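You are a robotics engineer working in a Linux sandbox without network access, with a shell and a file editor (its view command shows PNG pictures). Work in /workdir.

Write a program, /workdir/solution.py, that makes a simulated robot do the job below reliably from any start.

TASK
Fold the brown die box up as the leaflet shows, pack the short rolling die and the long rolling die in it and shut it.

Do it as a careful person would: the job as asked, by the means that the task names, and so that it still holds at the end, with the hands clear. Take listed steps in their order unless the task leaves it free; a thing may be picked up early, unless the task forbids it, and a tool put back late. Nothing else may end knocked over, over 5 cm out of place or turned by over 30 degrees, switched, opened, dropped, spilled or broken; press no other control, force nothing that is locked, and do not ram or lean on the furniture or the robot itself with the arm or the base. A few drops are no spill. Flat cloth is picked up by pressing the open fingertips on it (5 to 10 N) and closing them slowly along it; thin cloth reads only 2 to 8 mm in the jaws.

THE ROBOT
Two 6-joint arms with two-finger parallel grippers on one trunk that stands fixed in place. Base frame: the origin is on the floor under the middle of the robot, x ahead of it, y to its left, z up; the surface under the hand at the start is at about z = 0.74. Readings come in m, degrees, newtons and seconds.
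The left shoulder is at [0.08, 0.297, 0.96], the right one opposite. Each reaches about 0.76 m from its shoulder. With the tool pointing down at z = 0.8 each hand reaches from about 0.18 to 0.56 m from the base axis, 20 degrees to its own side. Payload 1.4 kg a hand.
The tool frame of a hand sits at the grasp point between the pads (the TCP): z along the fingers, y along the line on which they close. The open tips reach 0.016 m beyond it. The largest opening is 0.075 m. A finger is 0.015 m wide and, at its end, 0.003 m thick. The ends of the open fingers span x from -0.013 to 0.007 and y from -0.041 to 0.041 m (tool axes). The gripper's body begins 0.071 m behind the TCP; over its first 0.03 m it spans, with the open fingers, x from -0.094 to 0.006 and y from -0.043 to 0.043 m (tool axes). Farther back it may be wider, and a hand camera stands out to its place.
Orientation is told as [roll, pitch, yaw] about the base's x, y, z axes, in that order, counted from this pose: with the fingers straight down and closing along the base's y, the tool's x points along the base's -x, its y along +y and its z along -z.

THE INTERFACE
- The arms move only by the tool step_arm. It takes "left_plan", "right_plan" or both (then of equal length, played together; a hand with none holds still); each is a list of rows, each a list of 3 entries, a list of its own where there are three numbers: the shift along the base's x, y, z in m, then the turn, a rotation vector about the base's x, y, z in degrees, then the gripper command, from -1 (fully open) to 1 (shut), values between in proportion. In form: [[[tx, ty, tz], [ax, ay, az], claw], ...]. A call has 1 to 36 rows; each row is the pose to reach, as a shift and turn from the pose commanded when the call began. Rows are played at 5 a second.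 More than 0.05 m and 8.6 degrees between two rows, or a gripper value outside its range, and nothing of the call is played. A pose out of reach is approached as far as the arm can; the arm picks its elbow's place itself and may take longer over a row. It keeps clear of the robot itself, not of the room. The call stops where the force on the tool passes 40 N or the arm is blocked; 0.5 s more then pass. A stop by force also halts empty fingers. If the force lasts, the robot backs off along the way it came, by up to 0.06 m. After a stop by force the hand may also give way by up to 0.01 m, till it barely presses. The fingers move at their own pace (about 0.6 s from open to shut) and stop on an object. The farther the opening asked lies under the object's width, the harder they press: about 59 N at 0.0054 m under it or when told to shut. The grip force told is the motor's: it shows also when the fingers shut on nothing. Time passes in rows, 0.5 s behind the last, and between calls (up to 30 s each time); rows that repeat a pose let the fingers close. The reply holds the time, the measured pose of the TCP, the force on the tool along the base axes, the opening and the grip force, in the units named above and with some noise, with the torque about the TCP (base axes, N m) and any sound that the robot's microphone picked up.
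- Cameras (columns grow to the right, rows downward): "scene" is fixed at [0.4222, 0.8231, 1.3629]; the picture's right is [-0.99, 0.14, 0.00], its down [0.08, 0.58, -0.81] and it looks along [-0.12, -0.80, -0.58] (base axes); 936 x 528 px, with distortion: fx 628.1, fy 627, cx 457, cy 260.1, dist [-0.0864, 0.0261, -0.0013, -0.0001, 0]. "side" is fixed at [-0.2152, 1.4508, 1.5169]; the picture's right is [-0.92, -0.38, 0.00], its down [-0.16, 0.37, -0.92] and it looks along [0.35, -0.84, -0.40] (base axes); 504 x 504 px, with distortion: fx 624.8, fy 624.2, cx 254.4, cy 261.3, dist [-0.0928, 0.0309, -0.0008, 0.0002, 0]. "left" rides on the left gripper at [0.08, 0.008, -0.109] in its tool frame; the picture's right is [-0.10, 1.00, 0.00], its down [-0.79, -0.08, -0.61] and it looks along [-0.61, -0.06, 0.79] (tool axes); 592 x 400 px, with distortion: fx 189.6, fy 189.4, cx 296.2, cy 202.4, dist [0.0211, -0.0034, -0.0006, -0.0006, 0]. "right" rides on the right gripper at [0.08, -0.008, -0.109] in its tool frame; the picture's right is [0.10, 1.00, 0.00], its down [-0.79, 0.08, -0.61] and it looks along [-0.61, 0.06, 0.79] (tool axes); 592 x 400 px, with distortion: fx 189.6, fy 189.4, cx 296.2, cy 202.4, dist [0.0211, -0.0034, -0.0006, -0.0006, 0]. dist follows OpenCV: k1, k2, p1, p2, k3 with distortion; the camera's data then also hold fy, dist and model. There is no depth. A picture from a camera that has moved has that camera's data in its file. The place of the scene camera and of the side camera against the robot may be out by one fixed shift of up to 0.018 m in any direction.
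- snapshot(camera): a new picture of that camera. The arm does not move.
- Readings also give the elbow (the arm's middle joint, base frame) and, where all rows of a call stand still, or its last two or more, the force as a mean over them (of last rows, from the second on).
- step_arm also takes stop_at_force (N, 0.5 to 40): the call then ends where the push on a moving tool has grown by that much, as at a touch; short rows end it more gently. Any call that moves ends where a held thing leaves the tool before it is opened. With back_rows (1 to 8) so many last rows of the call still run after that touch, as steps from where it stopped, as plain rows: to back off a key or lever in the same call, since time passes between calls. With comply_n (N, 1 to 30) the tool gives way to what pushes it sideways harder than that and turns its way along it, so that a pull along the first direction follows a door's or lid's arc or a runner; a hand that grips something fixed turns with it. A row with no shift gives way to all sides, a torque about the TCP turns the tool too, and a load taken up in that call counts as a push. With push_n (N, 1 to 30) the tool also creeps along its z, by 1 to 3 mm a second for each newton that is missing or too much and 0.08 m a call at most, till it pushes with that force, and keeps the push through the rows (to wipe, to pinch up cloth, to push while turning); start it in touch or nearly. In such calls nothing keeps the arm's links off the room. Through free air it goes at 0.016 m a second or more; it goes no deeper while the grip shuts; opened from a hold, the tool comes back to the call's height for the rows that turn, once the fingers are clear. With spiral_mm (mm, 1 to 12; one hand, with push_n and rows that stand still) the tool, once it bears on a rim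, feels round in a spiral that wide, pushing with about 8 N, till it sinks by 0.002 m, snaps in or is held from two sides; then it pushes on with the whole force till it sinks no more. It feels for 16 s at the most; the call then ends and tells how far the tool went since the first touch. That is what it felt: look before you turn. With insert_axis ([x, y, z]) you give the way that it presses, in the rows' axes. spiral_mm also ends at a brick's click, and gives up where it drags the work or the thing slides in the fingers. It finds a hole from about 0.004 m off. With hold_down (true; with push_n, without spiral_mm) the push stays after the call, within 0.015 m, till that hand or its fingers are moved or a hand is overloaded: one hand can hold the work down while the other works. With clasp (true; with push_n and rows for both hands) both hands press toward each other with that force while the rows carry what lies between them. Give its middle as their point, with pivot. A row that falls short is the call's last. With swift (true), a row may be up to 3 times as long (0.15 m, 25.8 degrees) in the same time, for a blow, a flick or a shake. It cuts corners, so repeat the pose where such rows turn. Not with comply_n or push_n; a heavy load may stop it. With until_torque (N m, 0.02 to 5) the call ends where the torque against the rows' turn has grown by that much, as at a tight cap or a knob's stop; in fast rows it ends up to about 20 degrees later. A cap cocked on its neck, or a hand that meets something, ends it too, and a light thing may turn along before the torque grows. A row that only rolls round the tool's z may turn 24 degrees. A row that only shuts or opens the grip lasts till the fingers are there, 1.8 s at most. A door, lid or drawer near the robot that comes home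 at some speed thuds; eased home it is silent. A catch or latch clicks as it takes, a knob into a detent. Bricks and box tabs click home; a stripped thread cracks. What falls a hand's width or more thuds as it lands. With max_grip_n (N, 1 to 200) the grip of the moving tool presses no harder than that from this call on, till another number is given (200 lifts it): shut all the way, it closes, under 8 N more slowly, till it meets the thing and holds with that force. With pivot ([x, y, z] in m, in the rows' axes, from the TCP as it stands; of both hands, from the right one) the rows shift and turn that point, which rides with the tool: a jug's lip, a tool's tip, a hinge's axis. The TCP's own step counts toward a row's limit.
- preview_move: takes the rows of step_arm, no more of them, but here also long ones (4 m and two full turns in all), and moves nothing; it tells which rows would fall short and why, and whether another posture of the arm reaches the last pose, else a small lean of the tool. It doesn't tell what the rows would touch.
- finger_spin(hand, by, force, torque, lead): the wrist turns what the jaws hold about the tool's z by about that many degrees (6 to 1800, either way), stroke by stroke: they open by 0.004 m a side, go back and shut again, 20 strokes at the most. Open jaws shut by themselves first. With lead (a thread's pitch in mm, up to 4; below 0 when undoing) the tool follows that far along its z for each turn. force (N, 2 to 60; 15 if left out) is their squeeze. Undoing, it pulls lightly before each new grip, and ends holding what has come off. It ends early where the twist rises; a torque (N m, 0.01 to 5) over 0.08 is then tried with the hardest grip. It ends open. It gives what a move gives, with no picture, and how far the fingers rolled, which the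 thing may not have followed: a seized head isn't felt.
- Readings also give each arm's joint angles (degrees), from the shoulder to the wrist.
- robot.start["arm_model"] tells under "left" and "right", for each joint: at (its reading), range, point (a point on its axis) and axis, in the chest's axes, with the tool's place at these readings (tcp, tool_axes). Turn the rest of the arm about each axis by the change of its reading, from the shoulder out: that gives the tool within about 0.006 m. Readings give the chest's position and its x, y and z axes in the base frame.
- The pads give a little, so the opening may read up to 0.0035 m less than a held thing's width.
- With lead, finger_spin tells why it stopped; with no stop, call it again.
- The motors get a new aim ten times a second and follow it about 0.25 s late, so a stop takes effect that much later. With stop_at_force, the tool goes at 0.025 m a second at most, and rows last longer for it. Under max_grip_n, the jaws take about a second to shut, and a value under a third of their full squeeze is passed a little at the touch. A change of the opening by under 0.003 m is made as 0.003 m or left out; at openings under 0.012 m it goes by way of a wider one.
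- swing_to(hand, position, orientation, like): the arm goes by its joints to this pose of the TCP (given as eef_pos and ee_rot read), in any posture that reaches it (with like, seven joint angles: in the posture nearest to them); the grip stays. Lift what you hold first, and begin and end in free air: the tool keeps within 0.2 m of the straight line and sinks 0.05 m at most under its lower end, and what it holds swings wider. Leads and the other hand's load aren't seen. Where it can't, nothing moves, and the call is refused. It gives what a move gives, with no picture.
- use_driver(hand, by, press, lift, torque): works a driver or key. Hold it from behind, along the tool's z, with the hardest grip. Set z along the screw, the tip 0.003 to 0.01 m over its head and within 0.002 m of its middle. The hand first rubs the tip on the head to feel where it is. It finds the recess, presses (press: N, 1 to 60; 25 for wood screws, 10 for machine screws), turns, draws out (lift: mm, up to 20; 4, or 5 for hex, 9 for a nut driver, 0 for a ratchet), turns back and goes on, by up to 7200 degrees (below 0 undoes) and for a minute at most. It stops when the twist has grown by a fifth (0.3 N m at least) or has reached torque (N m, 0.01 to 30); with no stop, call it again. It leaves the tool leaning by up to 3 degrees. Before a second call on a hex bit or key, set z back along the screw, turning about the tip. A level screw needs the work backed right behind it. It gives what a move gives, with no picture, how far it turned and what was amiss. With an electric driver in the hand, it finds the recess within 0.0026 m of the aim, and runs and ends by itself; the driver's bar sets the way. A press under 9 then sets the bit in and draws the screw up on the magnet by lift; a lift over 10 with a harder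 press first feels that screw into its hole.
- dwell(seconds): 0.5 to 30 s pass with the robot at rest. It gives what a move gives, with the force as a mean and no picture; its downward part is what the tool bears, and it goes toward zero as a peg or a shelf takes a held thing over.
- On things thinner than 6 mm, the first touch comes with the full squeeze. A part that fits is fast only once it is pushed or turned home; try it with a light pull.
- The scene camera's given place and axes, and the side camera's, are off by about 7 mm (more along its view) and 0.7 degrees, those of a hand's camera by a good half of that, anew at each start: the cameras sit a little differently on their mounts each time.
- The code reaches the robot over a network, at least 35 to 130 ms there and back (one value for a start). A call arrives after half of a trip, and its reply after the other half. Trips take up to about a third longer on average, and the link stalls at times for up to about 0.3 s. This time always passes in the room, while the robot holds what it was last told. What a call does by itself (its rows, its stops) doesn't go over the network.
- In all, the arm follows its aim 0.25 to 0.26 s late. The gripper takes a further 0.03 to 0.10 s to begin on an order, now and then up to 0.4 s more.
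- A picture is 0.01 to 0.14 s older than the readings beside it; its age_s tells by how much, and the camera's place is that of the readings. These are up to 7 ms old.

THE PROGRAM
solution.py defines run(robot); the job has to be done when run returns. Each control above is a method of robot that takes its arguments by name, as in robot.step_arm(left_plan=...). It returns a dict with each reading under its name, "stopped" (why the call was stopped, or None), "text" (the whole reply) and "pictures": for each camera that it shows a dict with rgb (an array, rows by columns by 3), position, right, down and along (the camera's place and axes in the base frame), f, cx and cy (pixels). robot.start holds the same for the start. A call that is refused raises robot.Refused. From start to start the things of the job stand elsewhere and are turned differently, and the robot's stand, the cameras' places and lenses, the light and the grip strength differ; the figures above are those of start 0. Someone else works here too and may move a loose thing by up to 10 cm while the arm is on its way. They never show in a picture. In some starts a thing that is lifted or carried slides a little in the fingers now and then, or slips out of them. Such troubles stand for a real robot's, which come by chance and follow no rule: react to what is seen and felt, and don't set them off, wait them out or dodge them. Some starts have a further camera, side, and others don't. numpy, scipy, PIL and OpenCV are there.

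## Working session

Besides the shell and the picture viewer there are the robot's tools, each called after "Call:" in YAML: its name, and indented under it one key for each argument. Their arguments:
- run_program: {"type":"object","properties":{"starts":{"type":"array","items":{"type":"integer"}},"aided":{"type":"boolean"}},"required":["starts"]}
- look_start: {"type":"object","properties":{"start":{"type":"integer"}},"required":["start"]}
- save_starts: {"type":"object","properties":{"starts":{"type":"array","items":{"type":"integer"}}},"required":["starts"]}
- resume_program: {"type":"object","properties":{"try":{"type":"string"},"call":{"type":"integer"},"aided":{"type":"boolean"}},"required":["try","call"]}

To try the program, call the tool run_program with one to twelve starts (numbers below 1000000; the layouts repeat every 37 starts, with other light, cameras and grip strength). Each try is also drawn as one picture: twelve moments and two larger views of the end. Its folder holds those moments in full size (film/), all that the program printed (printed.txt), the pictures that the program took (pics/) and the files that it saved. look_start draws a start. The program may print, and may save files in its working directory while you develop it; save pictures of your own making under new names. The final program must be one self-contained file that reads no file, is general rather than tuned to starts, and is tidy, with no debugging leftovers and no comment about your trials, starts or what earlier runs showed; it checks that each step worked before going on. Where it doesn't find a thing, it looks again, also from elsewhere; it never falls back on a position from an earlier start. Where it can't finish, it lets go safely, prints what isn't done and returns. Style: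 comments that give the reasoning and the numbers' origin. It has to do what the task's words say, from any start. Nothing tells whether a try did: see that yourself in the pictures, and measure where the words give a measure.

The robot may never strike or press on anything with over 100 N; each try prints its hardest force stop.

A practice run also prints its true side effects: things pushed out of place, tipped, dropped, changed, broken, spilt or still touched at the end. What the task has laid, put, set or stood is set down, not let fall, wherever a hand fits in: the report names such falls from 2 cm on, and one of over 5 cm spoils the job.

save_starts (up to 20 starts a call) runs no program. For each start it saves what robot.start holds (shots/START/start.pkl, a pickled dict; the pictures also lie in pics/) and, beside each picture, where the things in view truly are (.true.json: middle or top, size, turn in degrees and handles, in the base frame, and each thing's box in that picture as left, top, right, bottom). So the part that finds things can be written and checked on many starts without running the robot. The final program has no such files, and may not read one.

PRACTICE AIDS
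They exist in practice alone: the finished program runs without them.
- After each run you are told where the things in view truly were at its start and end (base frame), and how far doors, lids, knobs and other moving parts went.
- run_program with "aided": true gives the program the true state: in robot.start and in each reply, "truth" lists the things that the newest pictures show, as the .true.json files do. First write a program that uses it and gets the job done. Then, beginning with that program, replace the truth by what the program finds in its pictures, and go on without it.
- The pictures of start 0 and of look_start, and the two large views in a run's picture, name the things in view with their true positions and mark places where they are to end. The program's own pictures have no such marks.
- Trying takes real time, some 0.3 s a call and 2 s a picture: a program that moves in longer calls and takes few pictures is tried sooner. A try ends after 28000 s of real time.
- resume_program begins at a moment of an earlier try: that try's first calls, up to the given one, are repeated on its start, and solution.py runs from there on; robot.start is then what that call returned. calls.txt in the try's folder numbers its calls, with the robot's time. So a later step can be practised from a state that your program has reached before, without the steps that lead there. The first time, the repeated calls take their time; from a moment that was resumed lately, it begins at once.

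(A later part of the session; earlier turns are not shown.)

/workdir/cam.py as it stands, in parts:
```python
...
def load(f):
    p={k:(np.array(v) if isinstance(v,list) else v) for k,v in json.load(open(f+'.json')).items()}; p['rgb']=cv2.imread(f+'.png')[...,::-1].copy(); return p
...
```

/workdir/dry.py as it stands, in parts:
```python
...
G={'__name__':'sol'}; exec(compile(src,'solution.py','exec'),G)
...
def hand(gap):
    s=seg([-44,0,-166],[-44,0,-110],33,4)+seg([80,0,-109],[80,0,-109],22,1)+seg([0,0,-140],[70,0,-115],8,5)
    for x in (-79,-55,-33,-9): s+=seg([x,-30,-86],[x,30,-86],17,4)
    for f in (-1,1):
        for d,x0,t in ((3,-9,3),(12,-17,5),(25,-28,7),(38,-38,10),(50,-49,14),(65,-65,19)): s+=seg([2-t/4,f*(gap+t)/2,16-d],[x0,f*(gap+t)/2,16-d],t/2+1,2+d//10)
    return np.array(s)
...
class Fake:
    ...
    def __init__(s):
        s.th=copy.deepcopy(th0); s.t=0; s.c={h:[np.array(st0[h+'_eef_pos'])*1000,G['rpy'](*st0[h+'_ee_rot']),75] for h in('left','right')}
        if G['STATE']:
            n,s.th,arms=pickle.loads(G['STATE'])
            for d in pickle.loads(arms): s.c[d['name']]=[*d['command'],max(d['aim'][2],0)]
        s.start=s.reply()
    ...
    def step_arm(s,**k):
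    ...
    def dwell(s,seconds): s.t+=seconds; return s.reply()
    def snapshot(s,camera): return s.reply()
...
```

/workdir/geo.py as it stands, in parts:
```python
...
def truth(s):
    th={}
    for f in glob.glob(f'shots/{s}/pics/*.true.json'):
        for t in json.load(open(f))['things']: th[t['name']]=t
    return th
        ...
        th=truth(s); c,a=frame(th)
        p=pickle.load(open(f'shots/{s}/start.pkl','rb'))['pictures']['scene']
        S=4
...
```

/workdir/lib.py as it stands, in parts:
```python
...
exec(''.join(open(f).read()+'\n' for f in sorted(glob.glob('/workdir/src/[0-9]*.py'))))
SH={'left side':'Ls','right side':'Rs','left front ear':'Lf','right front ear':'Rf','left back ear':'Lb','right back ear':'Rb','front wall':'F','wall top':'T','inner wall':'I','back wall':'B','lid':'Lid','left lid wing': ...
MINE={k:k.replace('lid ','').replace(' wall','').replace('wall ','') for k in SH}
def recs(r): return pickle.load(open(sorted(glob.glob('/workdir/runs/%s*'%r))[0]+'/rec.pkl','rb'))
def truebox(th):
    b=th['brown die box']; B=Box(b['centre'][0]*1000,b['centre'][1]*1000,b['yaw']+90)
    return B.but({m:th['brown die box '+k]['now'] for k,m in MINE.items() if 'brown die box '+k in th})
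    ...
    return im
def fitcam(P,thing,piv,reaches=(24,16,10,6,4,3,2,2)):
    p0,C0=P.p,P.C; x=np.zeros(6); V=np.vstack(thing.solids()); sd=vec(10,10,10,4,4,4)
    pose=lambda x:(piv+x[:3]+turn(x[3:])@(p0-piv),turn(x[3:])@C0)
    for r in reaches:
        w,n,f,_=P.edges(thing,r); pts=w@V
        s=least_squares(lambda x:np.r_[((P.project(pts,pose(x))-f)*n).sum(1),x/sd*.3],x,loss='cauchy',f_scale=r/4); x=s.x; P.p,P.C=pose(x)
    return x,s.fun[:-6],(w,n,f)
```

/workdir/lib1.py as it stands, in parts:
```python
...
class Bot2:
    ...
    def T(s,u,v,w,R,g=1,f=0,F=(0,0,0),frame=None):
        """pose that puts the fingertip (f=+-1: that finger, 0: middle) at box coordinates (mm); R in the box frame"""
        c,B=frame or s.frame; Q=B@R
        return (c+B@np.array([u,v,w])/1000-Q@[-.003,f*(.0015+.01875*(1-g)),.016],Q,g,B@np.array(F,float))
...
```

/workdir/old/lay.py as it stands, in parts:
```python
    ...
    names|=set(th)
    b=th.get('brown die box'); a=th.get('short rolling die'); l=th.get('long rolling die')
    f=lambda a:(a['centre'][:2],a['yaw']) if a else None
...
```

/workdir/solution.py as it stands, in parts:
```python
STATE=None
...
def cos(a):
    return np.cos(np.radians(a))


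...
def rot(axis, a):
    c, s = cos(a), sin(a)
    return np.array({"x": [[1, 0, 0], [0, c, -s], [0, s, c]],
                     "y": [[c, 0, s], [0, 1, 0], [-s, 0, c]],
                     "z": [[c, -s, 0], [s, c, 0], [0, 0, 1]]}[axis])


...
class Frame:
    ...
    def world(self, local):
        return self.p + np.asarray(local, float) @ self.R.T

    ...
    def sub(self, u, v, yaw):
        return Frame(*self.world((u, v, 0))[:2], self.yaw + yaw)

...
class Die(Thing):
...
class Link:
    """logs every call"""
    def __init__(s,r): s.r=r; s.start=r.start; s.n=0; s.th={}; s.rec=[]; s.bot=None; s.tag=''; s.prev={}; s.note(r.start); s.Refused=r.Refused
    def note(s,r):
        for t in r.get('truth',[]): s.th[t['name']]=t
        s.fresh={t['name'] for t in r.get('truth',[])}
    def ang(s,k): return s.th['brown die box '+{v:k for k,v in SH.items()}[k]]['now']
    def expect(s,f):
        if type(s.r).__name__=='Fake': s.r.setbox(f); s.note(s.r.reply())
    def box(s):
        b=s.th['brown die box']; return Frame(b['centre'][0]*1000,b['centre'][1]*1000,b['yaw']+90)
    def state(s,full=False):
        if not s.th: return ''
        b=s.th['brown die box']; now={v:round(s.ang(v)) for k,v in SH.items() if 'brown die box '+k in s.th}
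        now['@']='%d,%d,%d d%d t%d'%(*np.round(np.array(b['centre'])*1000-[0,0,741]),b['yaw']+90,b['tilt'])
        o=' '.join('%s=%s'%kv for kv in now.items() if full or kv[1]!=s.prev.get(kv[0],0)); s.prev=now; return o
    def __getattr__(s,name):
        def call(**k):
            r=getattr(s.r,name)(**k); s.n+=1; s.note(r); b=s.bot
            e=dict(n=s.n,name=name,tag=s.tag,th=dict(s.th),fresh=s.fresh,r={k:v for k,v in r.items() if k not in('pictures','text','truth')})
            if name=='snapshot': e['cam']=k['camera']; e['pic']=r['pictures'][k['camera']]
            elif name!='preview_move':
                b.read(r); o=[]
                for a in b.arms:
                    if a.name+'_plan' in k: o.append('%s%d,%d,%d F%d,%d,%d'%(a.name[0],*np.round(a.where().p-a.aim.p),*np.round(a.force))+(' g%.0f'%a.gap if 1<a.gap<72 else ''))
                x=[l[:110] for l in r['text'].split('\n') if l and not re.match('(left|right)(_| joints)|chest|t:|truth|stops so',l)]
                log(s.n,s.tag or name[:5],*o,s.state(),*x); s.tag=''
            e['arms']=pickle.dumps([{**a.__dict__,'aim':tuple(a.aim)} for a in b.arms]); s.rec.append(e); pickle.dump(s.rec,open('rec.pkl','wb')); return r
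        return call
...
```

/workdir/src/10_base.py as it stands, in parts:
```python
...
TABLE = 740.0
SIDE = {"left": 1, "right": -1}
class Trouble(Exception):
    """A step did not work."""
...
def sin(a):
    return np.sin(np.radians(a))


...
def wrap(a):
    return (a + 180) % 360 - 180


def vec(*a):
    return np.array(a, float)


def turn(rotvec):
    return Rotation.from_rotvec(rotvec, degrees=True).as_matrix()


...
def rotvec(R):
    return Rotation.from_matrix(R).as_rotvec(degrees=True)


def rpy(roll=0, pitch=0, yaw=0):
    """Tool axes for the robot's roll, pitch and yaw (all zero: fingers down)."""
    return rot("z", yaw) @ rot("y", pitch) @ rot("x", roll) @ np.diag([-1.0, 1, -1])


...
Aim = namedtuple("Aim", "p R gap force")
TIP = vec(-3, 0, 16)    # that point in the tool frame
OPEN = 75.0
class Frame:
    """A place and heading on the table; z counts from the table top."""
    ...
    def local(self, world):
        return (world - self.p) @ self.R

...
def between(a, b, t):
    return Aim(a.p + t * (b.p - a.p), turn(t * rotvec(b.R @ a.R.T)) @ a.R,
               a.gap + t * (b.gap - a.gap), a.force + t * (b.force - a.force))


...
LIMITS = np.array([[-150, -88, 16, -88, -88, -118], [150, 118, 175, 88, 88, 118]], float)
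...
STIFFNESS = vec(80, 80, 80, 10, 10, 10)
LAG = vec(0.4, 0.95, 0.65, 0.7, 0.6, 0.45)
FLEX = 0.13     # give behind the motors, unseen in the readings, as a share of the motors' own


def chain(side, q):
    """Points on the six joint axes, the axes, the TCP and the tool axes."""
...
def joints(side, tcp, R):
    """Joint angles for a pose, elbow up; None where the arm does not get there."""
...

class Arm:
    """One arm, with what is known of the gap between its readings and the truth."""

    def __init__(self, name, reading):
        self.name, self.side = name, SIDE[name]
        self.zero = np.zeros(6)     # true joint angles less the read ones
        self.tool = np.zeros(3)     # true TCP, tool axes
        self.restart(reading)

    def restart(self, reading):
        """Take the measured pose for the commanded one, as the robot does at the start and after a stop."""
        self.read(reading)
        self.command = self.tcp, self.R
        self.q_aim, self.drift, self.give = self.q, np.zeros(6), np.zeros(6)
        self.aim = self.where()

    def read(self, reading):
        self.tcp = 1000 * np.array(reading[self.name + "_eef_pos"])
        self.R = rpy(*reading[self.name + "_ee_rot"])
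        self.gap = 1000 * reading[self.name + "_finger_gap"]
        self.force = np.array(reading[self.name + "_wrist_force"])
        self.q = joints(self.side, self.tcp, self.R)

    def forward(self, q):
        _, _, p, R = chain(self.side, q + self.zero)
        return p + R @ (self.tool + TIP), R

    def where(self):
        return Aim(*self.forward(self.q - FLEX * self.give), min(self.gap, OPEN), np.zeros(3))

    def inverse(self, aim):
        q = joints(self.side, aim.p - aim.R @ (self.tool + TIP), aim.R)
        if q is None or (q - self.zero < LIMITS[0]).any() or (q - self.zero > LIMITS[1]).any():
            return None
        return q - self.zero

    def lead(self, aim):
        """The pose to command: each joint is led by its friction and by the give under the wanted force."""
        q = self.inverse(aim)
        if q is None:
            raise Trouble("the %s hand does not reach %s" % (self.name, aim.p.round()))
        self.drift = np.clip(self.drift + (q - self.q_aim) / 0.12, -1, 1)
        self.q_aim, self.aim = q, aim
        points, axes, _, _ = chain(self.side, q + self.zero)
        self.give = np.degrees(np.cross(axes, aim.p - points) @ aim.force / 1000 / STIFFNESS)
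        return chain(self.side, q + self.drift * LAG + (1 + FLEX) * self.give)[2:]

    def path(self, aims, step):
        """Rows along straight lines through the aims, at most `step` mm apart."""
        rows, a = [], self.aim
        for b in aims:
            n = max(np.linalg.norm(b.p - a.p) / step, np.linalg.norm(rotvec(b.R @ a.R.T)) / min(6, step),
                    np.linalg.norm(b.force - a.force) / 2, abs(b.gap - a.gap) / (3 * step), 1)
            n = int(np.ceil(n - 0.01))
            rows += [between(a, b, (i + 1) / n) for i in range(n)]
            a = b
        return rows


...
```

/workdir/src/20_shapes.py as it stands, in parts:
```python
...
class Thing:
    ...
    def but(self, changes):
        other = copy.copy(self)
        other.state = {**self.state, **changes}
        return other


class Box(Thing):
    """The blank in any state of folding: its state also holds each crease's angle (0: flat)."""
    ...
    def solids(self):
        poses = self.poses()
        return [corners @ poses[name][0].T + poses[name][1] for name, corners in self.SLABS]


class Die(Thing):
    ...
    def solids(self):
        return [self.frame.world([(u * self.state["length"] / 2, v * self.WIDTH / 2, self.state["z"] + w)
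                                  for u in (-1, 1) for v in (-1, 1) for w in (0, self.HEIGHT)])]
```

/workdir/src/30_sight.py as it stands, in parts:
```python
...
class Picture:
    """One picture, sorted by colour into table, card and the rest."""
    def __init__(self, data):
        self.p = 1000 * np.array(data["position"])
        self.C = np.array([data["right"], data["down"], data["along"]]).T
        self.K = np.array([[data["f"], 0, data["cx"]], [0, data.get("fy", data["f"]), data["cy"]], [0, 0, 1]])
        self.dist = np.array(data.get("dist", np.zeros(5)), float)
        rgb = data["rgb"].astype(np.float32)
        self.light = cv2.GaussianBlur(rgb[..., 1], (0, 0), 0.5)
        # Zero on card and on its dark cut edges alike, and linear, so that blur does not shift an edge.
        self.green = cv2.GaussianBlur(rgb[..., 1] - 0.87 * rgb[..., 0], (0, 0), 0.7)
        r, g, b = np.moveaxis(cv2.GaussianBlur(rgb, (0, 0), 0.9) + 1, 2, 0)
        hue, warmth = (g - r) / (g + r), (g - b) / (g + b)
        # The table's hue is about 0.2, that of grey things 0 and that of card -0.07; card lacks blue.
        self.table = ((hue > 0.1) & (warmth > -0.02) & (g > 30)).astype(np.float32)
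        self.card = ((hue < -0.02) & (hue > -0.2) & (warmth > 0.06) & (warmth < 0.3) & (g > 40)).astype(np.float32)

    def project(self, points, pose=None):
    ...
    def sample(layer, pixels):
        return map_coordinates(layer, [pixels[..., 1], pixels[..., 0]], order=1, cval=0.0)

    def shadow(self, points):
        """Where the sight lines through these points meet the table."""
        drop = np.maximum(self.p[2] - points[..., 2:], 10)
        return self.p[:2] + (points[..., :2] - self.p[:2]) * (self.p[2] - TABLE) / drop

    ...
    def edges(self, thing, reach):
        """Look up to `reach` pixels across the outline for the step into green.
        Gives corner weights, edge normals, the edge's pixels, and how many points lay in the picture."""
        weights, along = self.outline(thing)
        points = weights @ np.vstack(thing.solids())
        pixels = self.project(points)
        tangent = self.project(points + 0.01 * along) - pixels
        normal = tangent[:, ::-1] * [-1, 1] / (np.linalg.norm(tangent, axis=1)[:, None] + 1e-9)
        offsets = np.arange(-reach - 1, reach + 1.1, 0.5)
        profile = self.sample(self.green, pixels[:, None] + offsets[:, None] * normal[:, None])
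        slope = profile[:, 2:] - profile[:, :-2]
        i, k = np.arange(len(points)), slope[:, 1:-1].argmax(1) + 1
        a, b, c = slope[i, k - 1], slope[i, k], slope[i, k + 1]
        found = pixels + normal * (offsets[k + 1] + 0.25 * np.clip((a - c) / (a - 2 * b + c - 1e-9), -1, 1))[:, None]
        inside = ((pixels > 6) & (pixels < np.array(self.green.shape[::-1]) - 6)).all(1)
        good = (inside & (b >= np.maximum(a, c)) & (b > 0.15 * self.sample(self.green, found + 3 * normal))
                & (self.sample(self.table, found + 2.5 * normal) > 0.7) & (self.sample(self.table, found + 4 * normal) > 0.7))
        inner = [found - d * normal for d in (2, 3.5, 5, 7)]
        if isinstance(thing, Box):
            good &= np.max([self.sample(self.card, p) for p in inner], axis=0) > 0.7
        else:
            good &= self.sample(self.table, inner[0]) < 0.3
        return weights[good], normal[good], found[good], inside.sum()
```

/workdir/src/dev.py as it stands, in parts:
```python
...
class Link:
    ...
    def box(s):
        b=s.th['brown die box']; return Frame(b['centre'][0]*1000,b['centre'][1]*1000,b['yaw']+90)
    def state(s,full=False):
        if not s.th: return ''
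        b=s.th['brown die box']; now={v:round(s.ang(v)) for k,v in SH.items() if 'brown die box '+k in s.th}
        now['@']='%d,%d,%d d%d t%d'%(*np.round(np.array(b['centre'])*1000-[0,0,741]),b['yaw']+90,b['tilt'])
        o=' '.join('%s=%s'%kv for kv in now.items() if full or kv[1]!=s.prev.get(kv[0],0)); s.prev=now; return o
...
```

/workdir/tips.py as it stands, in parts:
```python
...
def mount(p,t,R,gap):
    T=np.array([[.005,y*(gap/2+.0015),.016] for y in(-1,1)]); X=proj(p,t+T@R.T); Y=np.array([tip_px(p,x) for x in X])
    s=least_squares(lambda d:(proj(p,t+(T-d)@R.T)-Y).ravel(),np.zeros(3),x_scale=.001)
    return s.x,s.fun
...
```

```bash
cd /workdir
python3 - <<'E'
s=open('src/10_base.py').read()
a=s.index('class Arm:')
s=s[:a]+'''class Arm:
    """One arm, with what is known of the gap between its readings and the truth."""

    def __init__(self, name, start):
        self.name, self.side = name, SIDE[name]
        self.zero = np.zeros(6)     # true joint angles less the read ones
        self.shift = np.zeros(3)    # of the whole arm
        self.nudge = np.zeros(3)    # what the last close look added to that shift
        self.restart(start)
        # The camera on the hand as it is told, in tool axes; the fingertips' error in its picture; its skew.
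        picture = Picture(start["pictures"][name])
        self.mount = (picture.p - self.tcp) @ self.R, self.R.T @ picture.C
        self.tip_errors, self.skew = [], np.zeros(3)

    def restart(self, reading):
        """Take the measured pose for the commanded one, as the robot does at the start and after a stop."""
        self.read(reading)
        self.command = self.tcp, self.R
        self.q_aim, self.drift, self.give = self.q, np.zeros(6), np.zeros(6)
        self.aim = self.where()

    def read(self, reading):
        self.tcp = 1000 * np.array(reading[self.name + "_eef_pos"])
        self.R = rpy(*reading[self.name + "_ee_rot"])
        self.gap = 1000 * reading[self.name + "_finger_gap"]
        self.force = np.array(reading[self.name + "_wrist_force"])
        self.q = joints(self.side, self.tcp, self.R)

    def forward(self, q):
        _, _, p, R = chain(self.side, q + self.zero + sag(q))
        return p + self.shift + self.nudge + R @ TIP, R

    def settled(self, q):
        """Read joint angles, less the play and the flex that the motors do not see."""
        return q - PLAY * self.drift - FLEX * self.give

    def where(self):
        return Aim(*self.forward(self.settled(self.q)), min(self.gap, OPEN), np.zeros(3))

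    def camera(self, q):
        p, R = self.forward(q)
        R = R @ turn(self.skew)
        error = np.median(self.tip_errors, axis=0) if self.tip_errors else 0
        return p + R @ (self.mount[0] + error - TIP), R @ self.mount[1]

    def inverse(self, aim, margin=0):
        q = joints(self.side, aim.p - self.shift - self.nudge - aim.R @ TIP, aim.R)
        if q is None:
            return None
        q = q - self.zero - sag(q)
        return q if (q > LIMITS[0] + margin).all() and (q < LIMITS[1] - margin).all() else None

    def lead(self, aim):
        """The pose to command: each joint is led by its friction and by the give under the wanted force."""
        q = self.inverse(aim)
        self.drift = np.clip(self.drift + (q - self.q_aim) / 0.12, -1, 1)
        self.q_aim, self.aim = q, aim
        points, axes, _, _ = chain(self.side, q + self.zero)
        self.give = np.degrees(np.cross(axes, aim.p - self.shift - points) @ aim.force / 1000 / STIFFNESS)
        p, R = chain(self.side, q + self.drift * (LAG + PLAY) + (1 + FLEX) * self.give)[2:]
        return Aim(p, R, aim.gap, aim.force)

    def path(self, aims, step):
        """Rows along straight lines through the aims, at most `step` mm apart."""
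        rows, a = [], self.aim
        for b in aims:
            n = max(np.linalg.norm(b.p - a.p) / step, np.linalg.norm(rotvec(b.R @ a.R.T)) / min(7, step),
                    np.linalg.norm(b.force - a.force) / 2, abs(b.gap - a.gap) / (3 * step), 1)
            n = int(np.ceil(n - 0.01))
            rows += [between(a, b, (i + 1) / n) for i in range(n)]
            a = b
        return rows

    def route(self, goal, height):
        """Rows to the goal: straight up to `height`, across joint by joint, so always in reach, and straight down."""
        ends = [a._replace(p=vec(*a.p[:2], max(a.p[2], TABLE + height)), force=np.zeros(3)) for a in (self.aim, goal)]
        ends = [high if self.inverse(high) is not None else low for high, low in zip(ends, (self.aim, goal))]
        q0, q1 = self.inverse(ends[0], -5), self.inverse(ends[1])
        if q0 is None or q1 is None:
            raise Trouble("the %s hand does not reach %s" % (self.name, goal.p.round()))
        n = int(max(np.linalg.norm(ends[1].p - ends[0].p) / 35, np.linalg.norm(q1 - q0) / 7)) + 1
        aims = [ends[0]]
        for t in np.arange(1, n + 1) / n:
            aim = Aim(*self.forward(q0 + t * (q1 - q0)), goal.gap, np.zeros(3))
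            high = aim._replace(p=vec(*aim.p[:2], max(aim.p[2], min(end.p[2] for end in ends))))
            aims.append(high if self.inverse(high) is not None else aim)
        return self.path([a for a in aims if self.inverse(a) is not None] + [goal], 40)


class Robot:
    """The two arms behind the robot's calls."""

    def __init__(self, link):
        self.link = link
        self.left, self.right = Arm("left", link.start), Arm("right", link.start)
        self.arms = self.left, self.right

    def read(self, reply):
        for arm in self.arms:
            arm.read(reply)

    def play(self, rows, **options):
        """Play the rows of one arm or of both; the shorter list rests on its last row."""
        for arm, aims in rows.items():
            for aim in aims:
                if arm.inverse(aim) is None:
                    raise Trouble("the %s hand does not reach %s" % (arm.name, aim.p.round()))
        steps = [[Aim(*arm.command, arm.aim.gap, arm.aim.force) for arm in rows]]
        for i in range(max(map(len, rows.values()))):
            pairs = list(zip(steps[-1], [arm.lead(aims[min(i, len(aims) - 1)]) for arm, aims in rows.items()]))
            # A row may be 50 mm and 8.6 degrees long.
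            n = 1 + int(max(max(np.linalg.norm(b.p - a.p) / 49, np.linalg.norm(rotvec(b.R @ a.R.T)) / 8.5)
                            for a, b in pairs))
            steps += [[between(a, b, (k + 1) / n) for a, b in pairs] for k in range(n)]
        for first in range(1, len(steps), 36):
            plans = {}
            for arm, poses in zip(rows, zip(*steps[first:first + 36])):
                p0, R0 = arm.command
                plans[arm.name + "_plan"] = [[((p - p0) / 1000).tolist(), rotvec(R @ R0.T).tolist(),
                                              float(np.clip(1 - 2 * gap / OPEN, -1, 1))] for p, R, gap, _ in poses]
                arm.command = poses[-1][:2]
            reply = self.link.step_arm(**plans, **options)
            self.read(reply)
            short = [str(reply[key]) for key in reply if "out of reach" in key]
            if reply["stopped"] or short:
                raise Trouble(reply["stopped"] or short[0])

    def move(self, *moves, step=25, **options):
        """moves: (arm, aim, aim, ...) for one arm or for both."""
        self.play({arm: arm.path(aims, step) for arm, *aims in moves}, **options)

    def travel(self, *moves, height=90):
        """moves: (arm, goal) for one arm or for both."""
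        self.play({arm: arm.route(goal, height) for arm, goal in moves})

    def wait(self, seconds):
        self.read(self.link.dwell(seconds=seconds))
'''
s=s.replace('''FLEX = 0.13     # give behind the motors, unseen in the readings, as a share of the motors' own
''','''# What lies behind the motors, from comparing readings with pictures of the blank: play in degrees,
# flex as a share of the motors' own give, and the wrist's sag under the hand's weight.
PLAY, FLEX = 0.09, 0.13


def sag(q):
    return vec(0, 0, 0, 0.75 * sin(q[1] + q[2] + q[3]), 0, 0)
''')
open('src/10_base.py','w').write(s)

s=open('src/30_sight.py').read()
s=s.replace('''        rgb = data["rgb"].astype(np.float32)
''','''        self.arm = self.q = self.plan = None
        rgb = data["rgb"].astype(np.float32)
''')
s+='''
    def from_above(self):
        """Card, table and what is neither, as they fall on the grid over the table."""
        if self.plan is None:
            pixels = self.project(GRID).astype(np.float32)
            pixels[(GRID - self.p) @ self.C[:, 2] < 20] = -9
            self.plan = [cv2.remap(layer, pixels, None, cv2.INTER_LINEAR) for layer in
                         (self.card, self.table, 1 - self.card - self.table)]
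        return self.plan

    def stencil(self, thing):
        """The grid cells that the thing hides from this camera."""
        mask = np.zeros(GRID.shape[:2], np.uint8)
        for solid in thing.solids():
            cells = np.clip((self.shadow(solid) - GRID[0, 0, :2]) / CELL, -999, 999)
            cv2.fillConvexPoly(mask, cv2.convexHull((16 * cells).astype(np.int32)), 1, shift=4)
        return mask

    def score(self, thing):
        card, table, _ = self.from_above()
        return float(((card - table) * self.stencil(thing)).sum())

    def tip_error(self):
        """Where the camera truly sits against the open fingertips, less where it is told to; None if unclear."""
        p, C = self.arm.mount
        tips, seen = vec((5, -39, 16), (5, 39, 16)), []    # the corners that the camera sees as their points
        across, down = np.arange(-14, 14, 0.25), np.arange(-14, 20, 0.25)
        for x, y in self.project(tips, (p, C)):
            patch = self.sample(self.light, np.stack(np.meshgrid(x + across, y + down), -1))
            finger, ground = np.percentile(patch[-24:], 15), np.percentile(patch[:48], 30)
            _, blobs = cv2.connectedComponents((patch < (finger + ground) / 2).astype(np.uint8))
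            if ground < 1.5 * finger or not blobs[-1].any():
                return None
            mask = blobs == np.bincount(blobs[-1][blobs[-1] > 0]).argmax()
            top = np.argmax(mask.sum(1) >= 4)
            if not 0 < top < len(down) - 8:
                return None
            seen.append((x + across[mask[top + 8]].mean(), y + down[top]))
        best = least_squares(lambda e: (self.project(tips, (p + e, C)) - seen).ravel(), np.zeros(3))
        return best.x if abs(best.fun).max() < 1.5 else None


CELL = 2.5
GRID = np.stack(np.broadcast_arrays(np.arange(-50, 1000, CELL), np.arange(-650, 750, CELL)[:, None], TABLE), -1)


def search(pictures, box, yaws, reach):
    """The place within `reach` mm, and the turn, at which the box covers the most card and the least table."""
    best, n = (-np.inf, box), int(reach / CELL)
    maps = [np.pad(card - table, n) for card, table, _ in (picture.from_above() for picture in pictures)]
    for yaw in yaws:
        trial, scores = box.but({"yaw": yaw}), 0
        for picture, plan in zip(pictures, maps):
            mask = picture.stencil(trial).astype(np.float32)
            x, y, w, h = cv2.boundingRect(mask.astype(np.uint8))
            if w:
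                scores = scores + cv2.matchTemplate(plan[y:y + h + 2 * n, x:x + w + 2 * n], mask[y:y + h, x:x + w],
                                                    cv2.TM_CCORR)
        _, score, _, (i, j) = cv2.minMaxLoc(scores)
        if score > best[0]:
            best = score, trial.but({"x": box.state["x"] + CELL * (i - n), "y": box.state["y"] + CELL * (j - n)})
    return best[1]


Fit = namedtuple("Fit", "thing doubt points share weight")
NOISE = 0.8     # pixels for each edge point: four times their scatter, since neighbours err together


def fit(pictures, thing, spread, slack, reaches=(10, 6, 4, 2, 2)):
    """Lay the thing's outline on the pictures' edges.

    spread: the entries of its state that may change, and by about how much. slack: how far each camera
    may be off (mm, degrees); the pictures' poses are corrected. The result holds the thing, the doubt
    left in those entries, the number of edge points that fit, their share of those found, and the
    information matrix."""
    names, n = list(spread), len(spread)
    prior = np.r_[list(spread.values()), np.tile(np.repeat(slack, 3), len(pictures))]
    starts = [(picture.p, picture.C) for picture in pictures]

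    def unpack(x):
        return (thing.but({name: thing.state[name] + e for name, e in zip(names, x)}),
                [displaced(start, e) for start, e in zip(starts, x[n:].reshape(-1, 6))])

    def misses(x):
        trial, poses = unpack(x)
        corners = np.vstack(trial.solids())
        return np.concatenate([((picture.project(weights @ corners, pose) - found) * normal).sum(1)
                               for picture, pose, (weights, normal, found) in zip(pictures, poses, edges)])

    x = np.zeros(len(prior))
    for reach in reaches:
        edges = [picture.edges(unpack(x)[0], reach) for picture in pictures]
        miss = misses(x)
        J = np.stack([(misses(x + 1e-3 * e) - miss) * 1e3 for e in np.eye(len(x))], 1)
        step, weight = 0, np.ones(len(miss))
        for _ in range(6):
            H = J.T * weight @ J / NOISE ** 2 + np.diag(prior ** -2.0)
            step = -np.linalg.solve(H, J.T * weight @ miss / NOISE ** 2 + x / prior ** 2)
            weight = 1 / (1 + (4 * (miss + J @ step) / reach) ** 2)
        x = x + step
        for picture, pose in zip(pictures, unpack(x)[1]):
            picture.p, picture.C = pose
    close = abs(misses(x)) < 0.9
    return Fit(unpack(x)[0], dict(zip(names, np.sqrt(np.linalg.inv(H).diagonal()))), close.sum(),
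               close.sum() / max(len(close), 1), H)


FOCUS = 150.0   # a camera's error is told for the point this far ahead of it: about where the fingertips are


def displaced(pose, error):
    p, C = pose
    turned = turn(error[3:]) @ C
    return p + error[:3] + FOCUS * (C - turned)[:, 2], turned


def displacement(pose, other):
    return np.r_[other[0] - pose[0] + FOCUS * (other[1] - pose[1])[:, 2], rotvec(other[1] @ pose[1].T)]
'''
s=s.replace("Gives corner weights, edge normals, the edge's pixels, and how many points lay in the picture.","Gives corner weights, edge normals and the edge's pixels.").replace(", found[good], inside.sum()",", found[good]")
open('src/30_sight.py','w').write(s)
E
cat > src/40_eyes.py <<'E'
# ---------------------------------------------------------------------- eyes

Sighting = namedtuple("Sighting", "arm q pose weight place")


class Eyes:
    """Takes pictures, and uses the flat blank as a target to learn how the arms and cameras truly sit."""

    def __init__(self, robot):
        self.robot = robot
        self.scene = np.zeros(6)    # the scene camera's error
        self.told = Picture(robot.link.start["pictures"]["scene"])
        self.told = self.told.p, self.told.C
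        self.sightings = []         # camera poses in the blank's frame
        self.places = []            # where the blank lay for them: x, y, yaw

    def take(self, arm=None):
        """A picture from this arm's camera, else from the scene camera."""
        name = arm.name if arm else "scene"
        picture = Picture(self.robot.link.snapshot(camera=name)["pictures"][name])
        if arm:
            R = picture.C @ arm.mount[1].T
            picture.arm, picture.q = arm, arm.settled(joints(arm.side, picture.p - R @ arm.mount[0], R))
            arm.nudge = np.zeros(3)
        picture.p, picture.C = self.pose(arm, picture.q)
        return picture

    def pose(self, arm, q):
        return arm.camera(q) if arm else displaced(self.told, self.scene)

    def sight(self, picture, blank):
        """Note the camera's pose against the flat blank; False if the blank is not clearly seen."""
        arm = picture.arm
        error = picture.tip_error() if arm and arm.gap > OPEN - 1 else None
        if error is not None:
            arm.tip_errors.append(error)
        seen = search([picture], blank, blank.state["yaw"] + vec(-4, 0, 4), 40)
        result = fit([picture], seen, {}, (15, 4), (16, 10, 6, 4, 3, 2, 2))
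        if result.points < 90 or result.share < 0.85:
            return False
        frame = seen.frame
        back = np.kron(np.eye(2), frame.R)
        self.sightings.append(Sighting(arm, picture.q, (frame.local(picture.p), frame.R.T @ picture.C),
                                       back.T @ result.weight @ back, len(self.places) - 1))
        return True

    def calibrate(self):
        """Find the joint zeros, shifts and skews that explain all sightings; gives the blank's last place."""
        arms = self.robot.arms
        whiten = []
        for s in self.sightings:
            # Besides the picture's own doubt, a hand is about 1.2 mm and 0.2 degrees off from pose to pose.
            scatter = np.repeat((1.2, 0.2) if s.arm else (0.2, 0.02), 3)
            whiten.append(np.linalg.inv(np.linalg.cholesky(np.linalg.inv(s.weight) + np.diag(scatter ** 2))))

        def misses(x):
            self.scene, self.places = x[24:30], list(x[30:].reshape(-1, 3))
            out = [self.scene / np.repeat((12, 0.7), 3)]
            for arm, e in zip(arms, x[:24].reshape(2, 12)):
                arm.zero, arm.shift, arm.skew, arm.nudge = e[:6], e[6:9], e[9:], np.zeros(3)
                # The errors in the sizes that the robot's description gives: degrees in the wrist, yet only
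                # some millimetres at the hand.
                home = joints(arm.side, vec(350, 250 * arm.side, 900), rpy())
                out += [arm.zero / vec(1, 1, 1, 2.5, 2.5, 2.5), arm.skew / 0.4,
                        (chain(arm.side, home + arm.zero)[2] + arm.shift - chain(arm.side, home)[2]) / 5]
            for s, W in zip(self.sightings, whiten):
                frame, (p, C) = Frame(*self.places[s.place]), self.pose(s.arm, s.q)
                out.append(W @ displacement(s.pose, (frame.local(p), frame.R.T @ C)))
            return np.concatenate(out)

        x = np.concatenate([np.r_[arm.zero, arm.shift, arm.skew] for arm in arms] + [self.scene] + self.places)
        best = least_squares(misses, x + 1e-3, loss="soft_l1", f_scale=2, x_scale="jac", ftol=1e-4)
        misses(best.x)
        return Box(*self.places[-1])
E
python3 - <<'E'
s=open('/workdir/lib.py').read()
s=s[:s.index('def fitcam')]
open('/workdir/lib.py','w').write(s)
E
cat > /tmp/t5.py <<'E'
import sys; sys.path.insert(0,'/workdir')
from lib import *
from geo import truth
import time
np.set_printoptions(suppress=True,linewidth=200)
for s in range(37):
    st=pickle.load(open('/workdir/shots/%d/start.pkl'%s,'rb')); T=truebox(truth(s)); t=time.time()
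    P=[Picture(st['pictures'][c]) for c in('scene','left','right')]
    B=search(P,Box(420,50,0),np.arange(0,360,6),300); t1=time.time()-t
    F=fit(P[:1],B,dict(x=20,y=20,yaw=5),(5,.5))
    e=lambda B:np.round([B.state['x']-T.state['x'],B.state['y']-T.state['y'],wrap(B.state['yaw']-T.state['yaw'])])
    print(s,e(B),e(F.thing),F.points,round(F.share,2),'%.1f'%t1,end=' | ' if s%2==0 else '\n')
E
cd /workdir; python3 /tmp/t5.py
```

```text
0 [-10.   7.   0.] [ 9. 17. -0.] 275 0.95 0.4 | 1 [16.  2. -1.] [-14.  -5.  -0.] 221 1.0 0.4
2 [  7. -10.   0.] [ 7. 11.  0.] 284 1.0 0.4 | 3 [ -6. -18.   1.] [-12. -19.  -0.] 155 0.99 0.4
4 [ -4. -10.   3.] [-15. -15.   1.] 206 0.96 0.3 | 5 [ -4. -20.   0.] [-11. -27.   1.] 277 0.99 0.4
6 [-6.  1.  1.] [-2. -6. -0.] 278 0.99 0.4 | 7 [ -5. -17.  -3.] [8. 5. 1.] 195 0.94 0.4
8 [ 7. -8. -5.] [ 14. -21.  -0.] 220 1.0 0.4 | 9 [ -4. -16.   3.] [-1. -8.  0.] 276 0.95 0.3
10 [-7.  6.  1.] [20. -7. -0.] 285 1.0 0.4 | 11 [ -6. -14.   1.] [  3. -23.   1.] 266 0.93 0.4
12 [-18. -14.   0.] [-17. -23.   0.] 281 0.98 0.4 | 13 [-14.  14.  -3.] [-14.  15.  -0.] 245 1.0 0.4
14 [-12. -23.  -2.] [19. -5. -1.] 234 1.0 0.4 | 15 [ 5. -3.  2.] [19. -3. -0.] 285 0.98 0.4
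16 [ 0.  2. -2.] [  2. -13.   1.] 274 0.98 0.4 | 17 [ 8.  2. -1.] [22.  8. -0.] 285 1.0 0.4
18 [ 8. -6.  2.] [ 3. 22.  0.] 265 0.99 0.4 | 19 [-5.  2.  0.] [ 11. -11.   0.] 283 1.0 0.4
20 [  8. -18.   1.] [ 5. -5. -1.] 246 0.98 0.4 | 21 [ 2. -4. -4.] [ 8.  3. -0.] 245 0.96 0.4
22 [ 6. -7.  2.] [-3.  3.  0.] 267 0.99 0.4 | 23 [-5.  4.  4.] [-9.  8.  0.] 258 1.0 0.4
24 [ 11. -13.  -2.] [7. 0. 1.] 246 0.99 0.4 | 25 [ 2.  1. -1.] [10.  7.  1.] 239 0.96 0.4
26 [ 1.  4. -4.] [  3. -10.  -1.] 208 1.0 0.4 | 27 [-26.   6.   0.] [-23. -13.  -0.] 283 0.99 0.4
28 [20. 12.  0.] [ 4.  4. -0.] 192 0.96 0.4 | 29 [14.  2. -3.] [18.  1.  0.] 273 1.0 0.4
30 [-0.  0.  2.] [16.  5.  0.] 281 0.99 0.4 | 31 [ 4. -4.  3.] [-11.   7.   1.] 288 0.99 0.4
32 [-18. -16.   0.] [-16. -12.   0.] 272 0.99 0.4 | 33 [ -6. -10.  -2.] [  1. -12.  -1.] 220 0.97 0.4
34 [ 0. 38.  3.] [ 2. 10.  0.] 283 1.0 0.4 | 35 [-13.  -9.   2.] [ 3. -8. -1.] 159 0.98 0.4
36 [12. 13.  2.] [16.  9.  0.] 287 0.98 0.4 | 
```

```bash
cd /workdir; cat > src/dev.py <<'E'
# ---- development layer
import pickle,sys,re,time
LOG=open('log.txt','w')
def log(*a): print(*[np.round(x,1).tolist() if isinstance(x,(np.ndarray,float)) else x for x in a],file=LOG,flush=True)
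SH={'left side':'Ls','right side':'Rs','left front ear':'Lf','right front ear':'Rf','left back ear':'Lb','right back ear':'Rb','front wall':'F','wall top':'T','inner wall':'I','back wall':'B','lid':'Lid','left lid wing':'Lw','right lid wing':'Rw','lid flap':'Fl'}
MINE={k.replace('lid ','').replace(' wall','').replace('wall ',''):v for k,v in SH.items()}
def dump(job):
    return pickle.dumps(dict(arms=[{**a.__dict__,'aim':tuple(a.aim)} for a in job.arms],scene=job.eyes.scene,box=job.box and job.box.state,
        extra={k:(v.state if isinstance(v,Die) else v) for k,v in job.__dict__.items() if k.startswith('m_')},dies={k:d.state for k,d in job.dies.items()}))
class Link:
    """logs every call"""
    def __init__(s,r): s.r=r; s.start=r.start; s.n=0; s.th={}; s.job=None; s.tag=''; s.prev={}; s.note(r.start); s.Refused=r.Refused; s.out=open('rec.pkl','wb'); s.dry=type(r).__name__=='Fake'; s.last=None
    def note(s,r):
        for t in r.get('truth',[]): s.th[t['name']]=t
        s.fresh={t['name'] for t in r.get('truth',[])}
    def ang(s,k): return s.th['brown die box '+{v:k for k,v in SH.items()}[k]]['now']
    def box(s):
        b=s.th['brown die box']; return Box(b['centre'][0]*1000,b['centre'][1]*1000,b['yaw']+90).but({m:s.ang(v) for m,v in MINE.items() if 'brown die box '+{v:k for k,v in SH.items()}[v] in s.th})
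    def state(s,full=False):
        if 'brown die box' not in s.th: return ''
        b=s.th['brown die box']; now={v:round(s.ang(v)) for k,v in SH.items() if 'brown die box '+k in s.th}
        now['@']='%d,%d,%d d%d t%d'%(*np.round(np.array(b['centre'])*1000-[0,0,741]),wrap(b['yaw']+90),b['tilt'])
        for k in('short','long'):
            d=s.th.get(k+' rolling die')
            if d: now[k]='%d,%d,%d y%d'%(*np.round(np.array(d['centre'])*1000-[0,0,748]),d['yaw'])
        o=' '.join('%s=%s'%kv for kv in now.items() if full or kv[1]!=s.prev.get(kv[0],0)); s.prev=now; return o
    def compare(s,what,F,B):
        o=''
        if 'brown die box' in s.th:
            T=s.box().state; o=' '.join('%s%+.0f'%(MINE.get(k,k),wrap(B.state[k]-T[k])) for k in B.state if abs(wrap(B.state[k]-T[k]))>1.5)
        else: o=' '.join('%s=%.0f'%(MINE.get(k,k),v) for k,v in B.state.items() if abs(v)>3)
        log('  ',what,'%d %.2f'%(F.points,F.share) if F else '','err',o,*[a.name[0]+str(a.nudge.round(1).tolist()) for a in s.job.arms if a.nudge.any()])
    def flush(s):
        if s.last: s.last['job']=dump(s.job); pickle.dump(s.last,s.out); s.out.flush(); s.last=None
    def __getattr__(s,name):
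        def call(**k):
            if s.last and s.last['name']=='snapshot': s.flush()
            r=getattr(s.r,name)(**k); s.n+=1; s.note(r); b=s.job
            e=dict(n=s.n,name=name,tag=s.tag,th=dict(s.th),fresh=s.fresh,r={k:v for k,v in r.items() if k not in('pictures','text','truth')})
            if name=='snapshot': e['cam']=k['camera']; e['pic']={**r['pictures'][k['camera']],'rgb':None}
            elif name!='preview_move':
                b.read(r); o=[]
                for a in b.arms:
                    if a.name+'_plan' in k: o.append('%s%d,%d,%d'%(a.name[0],*np.round(a.where().p-a.aim.p))+(' g%.0f'%a.gap if 1<a.gap<72 and abs(a.gap-a.aim.gap)>1.5 else ''))
                x=[l[:110] for l in r['text'].split('\n') if l and not re.match('(left|right)(_| joints)|chest|t:|truth|stops so',l)]
                log(s.n,s.tag or '.',*o,s.state(),*x); s.tag=''
            s.last=e
            if name!='snapshot': s.flush()
            return r
        return call
def setup(robot):
    L=Link(robot)
    if STATE: L.start={**robot.start,'pictures':pickle.loads(STATE)[3]}
    for p in L.start['pictures'].values(): p.setdefault('rgb',np.zeros((9,9,3)))
    j=L.job=Job(L)
    if STATE:
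        L.n,th,d,_=pickle.loads(STATE); L.th={**th,**L.th}; d=pickle.loads(d)
        for a,e in zip(j.arms,d['arms']): a.__dict__.update(e); a.aim=Aim(*a.aim)
        j.eyes.scene=d['scene']; j.box=Box(0,0,0).but(d['box']); j.__dict__.update(d['extra']); j.dies={k:Die(0,0,0,0).but(v) for k,v in d['dies'].items()}
    else: pickle.dump({c:{k:v for k,v in p.items() if k!='rgb'} for c,p in robot.start['pictures'].items()},open('cams.pkl','wb'))
    return L,j
E
cat > mk.py <<'E'
import sys,pickle,glob,re,os
def recs(r):
    d=sorted(glob.glob('/workdir/runs/%s*'%(r if '_' in r else '%03d_'%int(r))))[0]; f=open(d+'/rec.pkl','rb'); o=[]
    try:
        while 1: o.append(pickle.load(f))
    except EOFError: return d,o
if __name__=='__main__':
    st=None
    if len(sys.argv)>2:
        d,rec=recs(sys.argv[2])
        r=rec[-1] if len(sys.argv)<4 else [r for r in rec if r['n']==int(sys.argv[3])][0]
        cams=pickle.load(open(glob.glob('runs/*_start'+d.split('start')[1]+'/cams.pkl')[0],'rb'))
        st=pickle.dumps((r['n'],r['th'],r['job'],cams)); print(d,r['n'],r['tag'],r['name'])
    open('solution.py','w').write('STATE=%r\n'%st+''.join(open(f).read()+'\n\n' for f in sorted(glob.glob('src/[0-9]*.py'))+['src/ops.py','src/dev.py',sys.argv[1]]))
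E
python3 - <<'E'
s=open('/workdir/lib.py').read()
s=s.replace(s[s.index('def recs'):s.index('def truebox')],'''import mk
def recs(r):
    d,o=mk.recs(r)
    for e in o:
        if 'pic' in e:
            f=glob.glob(d+'/pics/*_%s.png'%e['cam']); k=[x for x in o if x.get('cam')==e['cam']].index(e) if 0 else [x['n'] for x in o if x.get('cam')==e['cam']].index(e['n'])
            f=[x for x in sorted(f) if '/000_' not in x]; f=f[len(f)-sum(x.get('cam')==e['cam'] for x in o):]
            e['file']=f[k]; e['pic']['rgb']=cv2.imread(f[k])[...,::-1].copy()
    return o
''')
open('/workdir/lib.py','w').write(s)
s=open('/workdir/dry.py').read()
s=s.replace("n,s.th,arms=pickle.loads(G['STATE'])\n            for d in pickle.loads(arms):","n,s.th,arms,_=pickle.loads(G['STATE'])\n            for d in pickle.loads(arms)['arms']:")
open('/workdir/dry.py','w').write(s)
E
cat > src/ops.py <<'E'
WORLD=Frame(0,0,0)
def up(a,h): return a._replace(p=a.p+[0,0,h],force=np.zeros(3))
def park(arm,gap=OPEN): return WORLD.aim((280,370*arm.side,200),rpy(0,0,20*arm.side),gap)
def aligned(box): return box.sub(0,0,-90*round(box.yaw/90))
def press(F,x,y,lean,N=22,side=0): return F.aim((x,y,3),rpy(lean),0,0,(0,side,-N))
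def hand_side(box,W): return 'left' if cos(box.state['yaw'])*W.side>0 else 'right'
class Job(Robot):
    def __init__(s,link):
        super().__init__(link); s.eyes=Eyes(s); s.box=None; s.dies={}
    def tag(s,t): s.link.tag=t
    def other(s,W): return s.left if W is s.right else s.right
    def put(s,**k): s.box=s.box.but(k)
    def survey(s,views):
        """views: dx,dy from blank's middle (y toward own side), height, roll, pitch, yaw"""
        E=s.eyes; E.places.append(vec(*(s.box.state[k] for k in('x','y','yaw')))); mid=s.box.frame.world((40,0,0)); prev=None
        for W in s.arms:
            O=s.other(W)
            for i,(dx,dy,h,roll,pitch,yaw) in enumerate(views):
                p=vec(min(mid[0]+dx,440),max(mid[1]*W.side+dy,-60)*W.side,h)
                for t in np.linspace(0,1,11):
                    a=WORLD.aim(p+t*(vec(330,200*W.side,h)-p),rpy(roll*W.side,pitch,yaw*W.side),OPEN)
                    if W.inverse(a,8) is not None: break
                else: log('no view',i); continue
                if i==0: s.travel((O,park(O)),height=120)
                s.travel((W,a))
                if not s.link.dry:
                    ok=E.sight(E.take(W),s.box)
                    if not ok: log('unseen')
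            if W is s.right and not s.link.dry: E.sight(E.take(),s.box)
        if not s.link.dry:
            t=time.time(); s.box=E.calibrate(); s.link.compare('cal %.1fs'%(time.time()-t),None,s.box)
            for a in s.arms: log('  ',a.zero,a.shift,a.skew,len(a.tip_errors)); a.aim=Aim(*a.forward(a.q_aim),a.aim.gap,a.aim.force)
    def look(s,*arms,moved=6,bent=(),scene=False):
        if s.link.dry: return
        P=[s.eyes.take(a) for a in arms]+([s.eyes.take()] if scene else []); told=[(p.p,p.C) for p in P]
        if moved>10: s.box=search(P,s.box,s.box.state['yaw']+np.arange(-12,13,3),40)
        spread={k:(2 if abs(v)>3 else .7) for k,v in s.box.state.items()}; spread.update(x=moved,y=moved,yaw=moved/3,**{k:10 for k in bent})
        F=fit(P,s.box,spread,(1.5,.25),(14,10,6,4,2,2)); s.box=F.thing
        for p,t in zip(P,told):
            if p.arm: p.arm.nudge=displacement(t,(p.p,p.C))[:3]; p.arm.aim=p.arm.aim._replace(p=p.arm.aim.p+p.arm.nudge)
        s.link.compare('look',F,s.box)
    def carry_die(s,W,die,x,y):
        yaw=(die.yaw-20*W.side+90)%180-90+20*W.side; a=WORLD.aim((*die.p[:2],5),rpy(0,0,yaw),60); g=WORLD.aim((x,y,5),rpy(),0)
        s.travel((W,up(a,50))); s.move((W,a,a._replace(gap=0),a._replace(gap=0)),step=12)
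        s.travel((W,up(g,25)),height=60); s.tag('die'); s.move((W,g,g._replace(gap=45),up(g,60)._replace(gap=45)),step=8)
    def drag(s,goal):
        box=s.box.frame; d=wrap(goal.yaw-box.yaw); rows={}
        def at(arm,t):
            f=Frame(*(box.p+t*(goal.p-box.p))[:2],box.yaw+t*d); a=-box.yaw-d/2
            return f.world(rot('z',a)@[0,95*arm.side,3])
        for arm in s.arms:
            R=rpy(-10*arm.side); pts=[at(arm,t) for t in np.linspace(0,1,12)]
            g=np.gradient(pts,axis=0); g/=np.linalg.norm(g,axis=1)[:,None]
            rows[arm]=[Aim(p,R,0,8*(.35*e-[0,0,1])) for p,e in zip(pts,g)]
        s.travel(*[(a,up(r[0],40)) for a,r in rows.items()])
        s.tag('drag'); s.move(*[(a,up(r[0],0),r[0]._replace(force=vec(0,0,-8)),*r,r[-1]._replace(force=vec(0,0,-8)),up(r[-1],0),up(r[-1],40)) for a,r in rows.items()],step=8)
        s.put(x=goal.p[0],y=goal.p[1],yaw=goal.yaw)
    def prise(s,W,H,F,hinge,length,radial,lift,angle,x=0):
        k=W.side; R=rpy(-12*k); hold=H.aim
        at=lambda out,w,f=(0,0),gap=OPEN: F.aim((x,k*(hinge+out),w),R,gap,k,(0,k*f[0],f[1]))
        s.move((W,at(length+11,20)))
        s.tag('slide'); s.move((W,at(length+11,0),at(length+11,0,(-1,-4)),at(length-1,0,(-3.5,-3)),at(length-1,0,(-radial,-2))),(H,hold._replace(force=hold.force+F.R@[0,k*radial/2,0])),step=4)
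        r=length-1; arc=[]
        for a in np.linspace(0,angle,17)[1:]:
            t=lift*min(1,a/(.45*angle)); arc.append(at(r*cos(a),r*sin(a),(-radial*cos(a)-t*sin(a),-radial*sin(a)+t*cos(a))))
        s.tag('prise'); s.move((W,*arc),step=6); s.wait(2)
        h=r*sin(angle*.7)
        s.tag('off'); s.move((W,at(r*cos(angle*.7),h,(-2,0)),at(length+12,h),at(length+16,h+5,gap=0)),(H,hold),step=6)
    def side(s,W):
        H=s.other(W); k=W.side; F=aligned(s.box.frame); name=hand_side(s.box,W)+' side'
        s.travel((H,up(press(F,0,-30*k,25*k),80)),(W,F.aim((0,k*142,80),rpy(-12*k),OPEN,k)))
        s.look(W,H,bent=[hand_side(s.box,H)+' side']); F=aligned(s.box.frame); hold=press(F,0,-30*k,25*k)
        s.tag('hold'); s.move((H,up(hold,10),up(hold,0),hold),step=12)
        s.prise(W,H,F,76.5,53.2,9,4,46)
        def at(a,tilt,t=0,r=43): return F.aim((0,k*(76.5+r*cos(a)+4*sin(a)),1.5+r*sin(a)-2*cos(a)),rpy(-tilt*k),0,0,(0,-k*t*sin(a),t*cos(a)))
        s.tag('fold'); s.move((W,at(5,40,0,66),at(5,40),*[at(a,np.interp(a,[30,90],[40,22]),np.interp(a,[10,40],[0,3.5])) for a in np.linspace(10,140,20)]),step=6)
        s.wait(8)
        s.tag('back'); s.move((W,*[at(a,22,np.interp(a,[80,130],[0,3])) for a in np.linspace(130,60,8)],up(at(50,22,0,55),40)),step=8)
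        s.tag('up'); s.move((H,up(hold,0),up(hold,80)),step=15); s.box=s.box.but({name:80})
    def swivel(s,goal):
        box=s.box.frame; d=wrap(goal.yaw-box.yaw); W=s.right if d>0 else s.left; O=s.other(W); k=W.side
        at=lambda f,w,gap: f.aim((-10,k*81,w),rpy(-5*k,-25),gap)
        s.travel((W,at(aligned(box),100,40)),(O,park(O))); s.look(W,bent=['left side','right side'],scene=True)
        box=s.box.frame; F=aligned(box); d=wrap(goal.yaw-box.yaw); G=goal.sub(0,0,F.yaw-box.yaw)
        fr=lambda t: Frame(*(F.p+t*(G.p-F.p))[:2],F.yaw+t*d)
        s.tag('swivel'); s.move((W,at(F,28,40),at(F,28,0),at(F,28,0),*[at(fr(t),29,0) for t in np.linspace(0,1,20)],at(G,28,30),at(G,28,30),at(G,90,30)),step=12)
        s.put(x=goal.p[0],y=goal.p[1],yaw=goal.yaw)
E
cat > src/e7.py <<'E'
def run(robot):
    L,j=setup(robot)
    j.box=search([Picture(robot.start['pictures'][c]) for c in('scene','left','right')],Box(420,50,0),np.arange(0,360,6),300)
    j.survey([(-20,40,150,-15,-10,20),(0,0,120,0,-30,-75),(20,20,130,15,0,-25)])
    for W,n in zip(j.arms,('short','long')):
        d=L.th[n+' rolling die']; j.travel((j.other(W),park(j.other(W)))); j.carry_die(W,Frame(d['centre'][0]*1000,d['centre'][1]*1000,d['yaw']),340,420*W.side)
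    j.drag(Frame(395,40,0 if cos(j.box.state['yaw'])>0 else 180))
    j.survey([(0,90,110,-30,0,0),(-40,20,110,10,-15,-100),(-80,-30,130,0,-35,-45),(20,40,100,25,0,0)])
    j.side(j.left); j.side(j.right)
    j.swivel(Frame(390,0,90))
E
cat > last.sh <<'E'
R=$(ls -d runs/*$2* | tail -1); echo $R; tail -${1:-200} $R/log.txt | grep -v '^[0-9]* \. [-lr0-9, ]*$'; grep -A40 Traceback $R/printed.txt | tail -3
E
python3 mk.py src/e7.py; python3 dry.py
```

```text
1 . clear 189 margin 7 T2
27 . clear 364 margin 4 T96
last: ['56', '.'] T208
```

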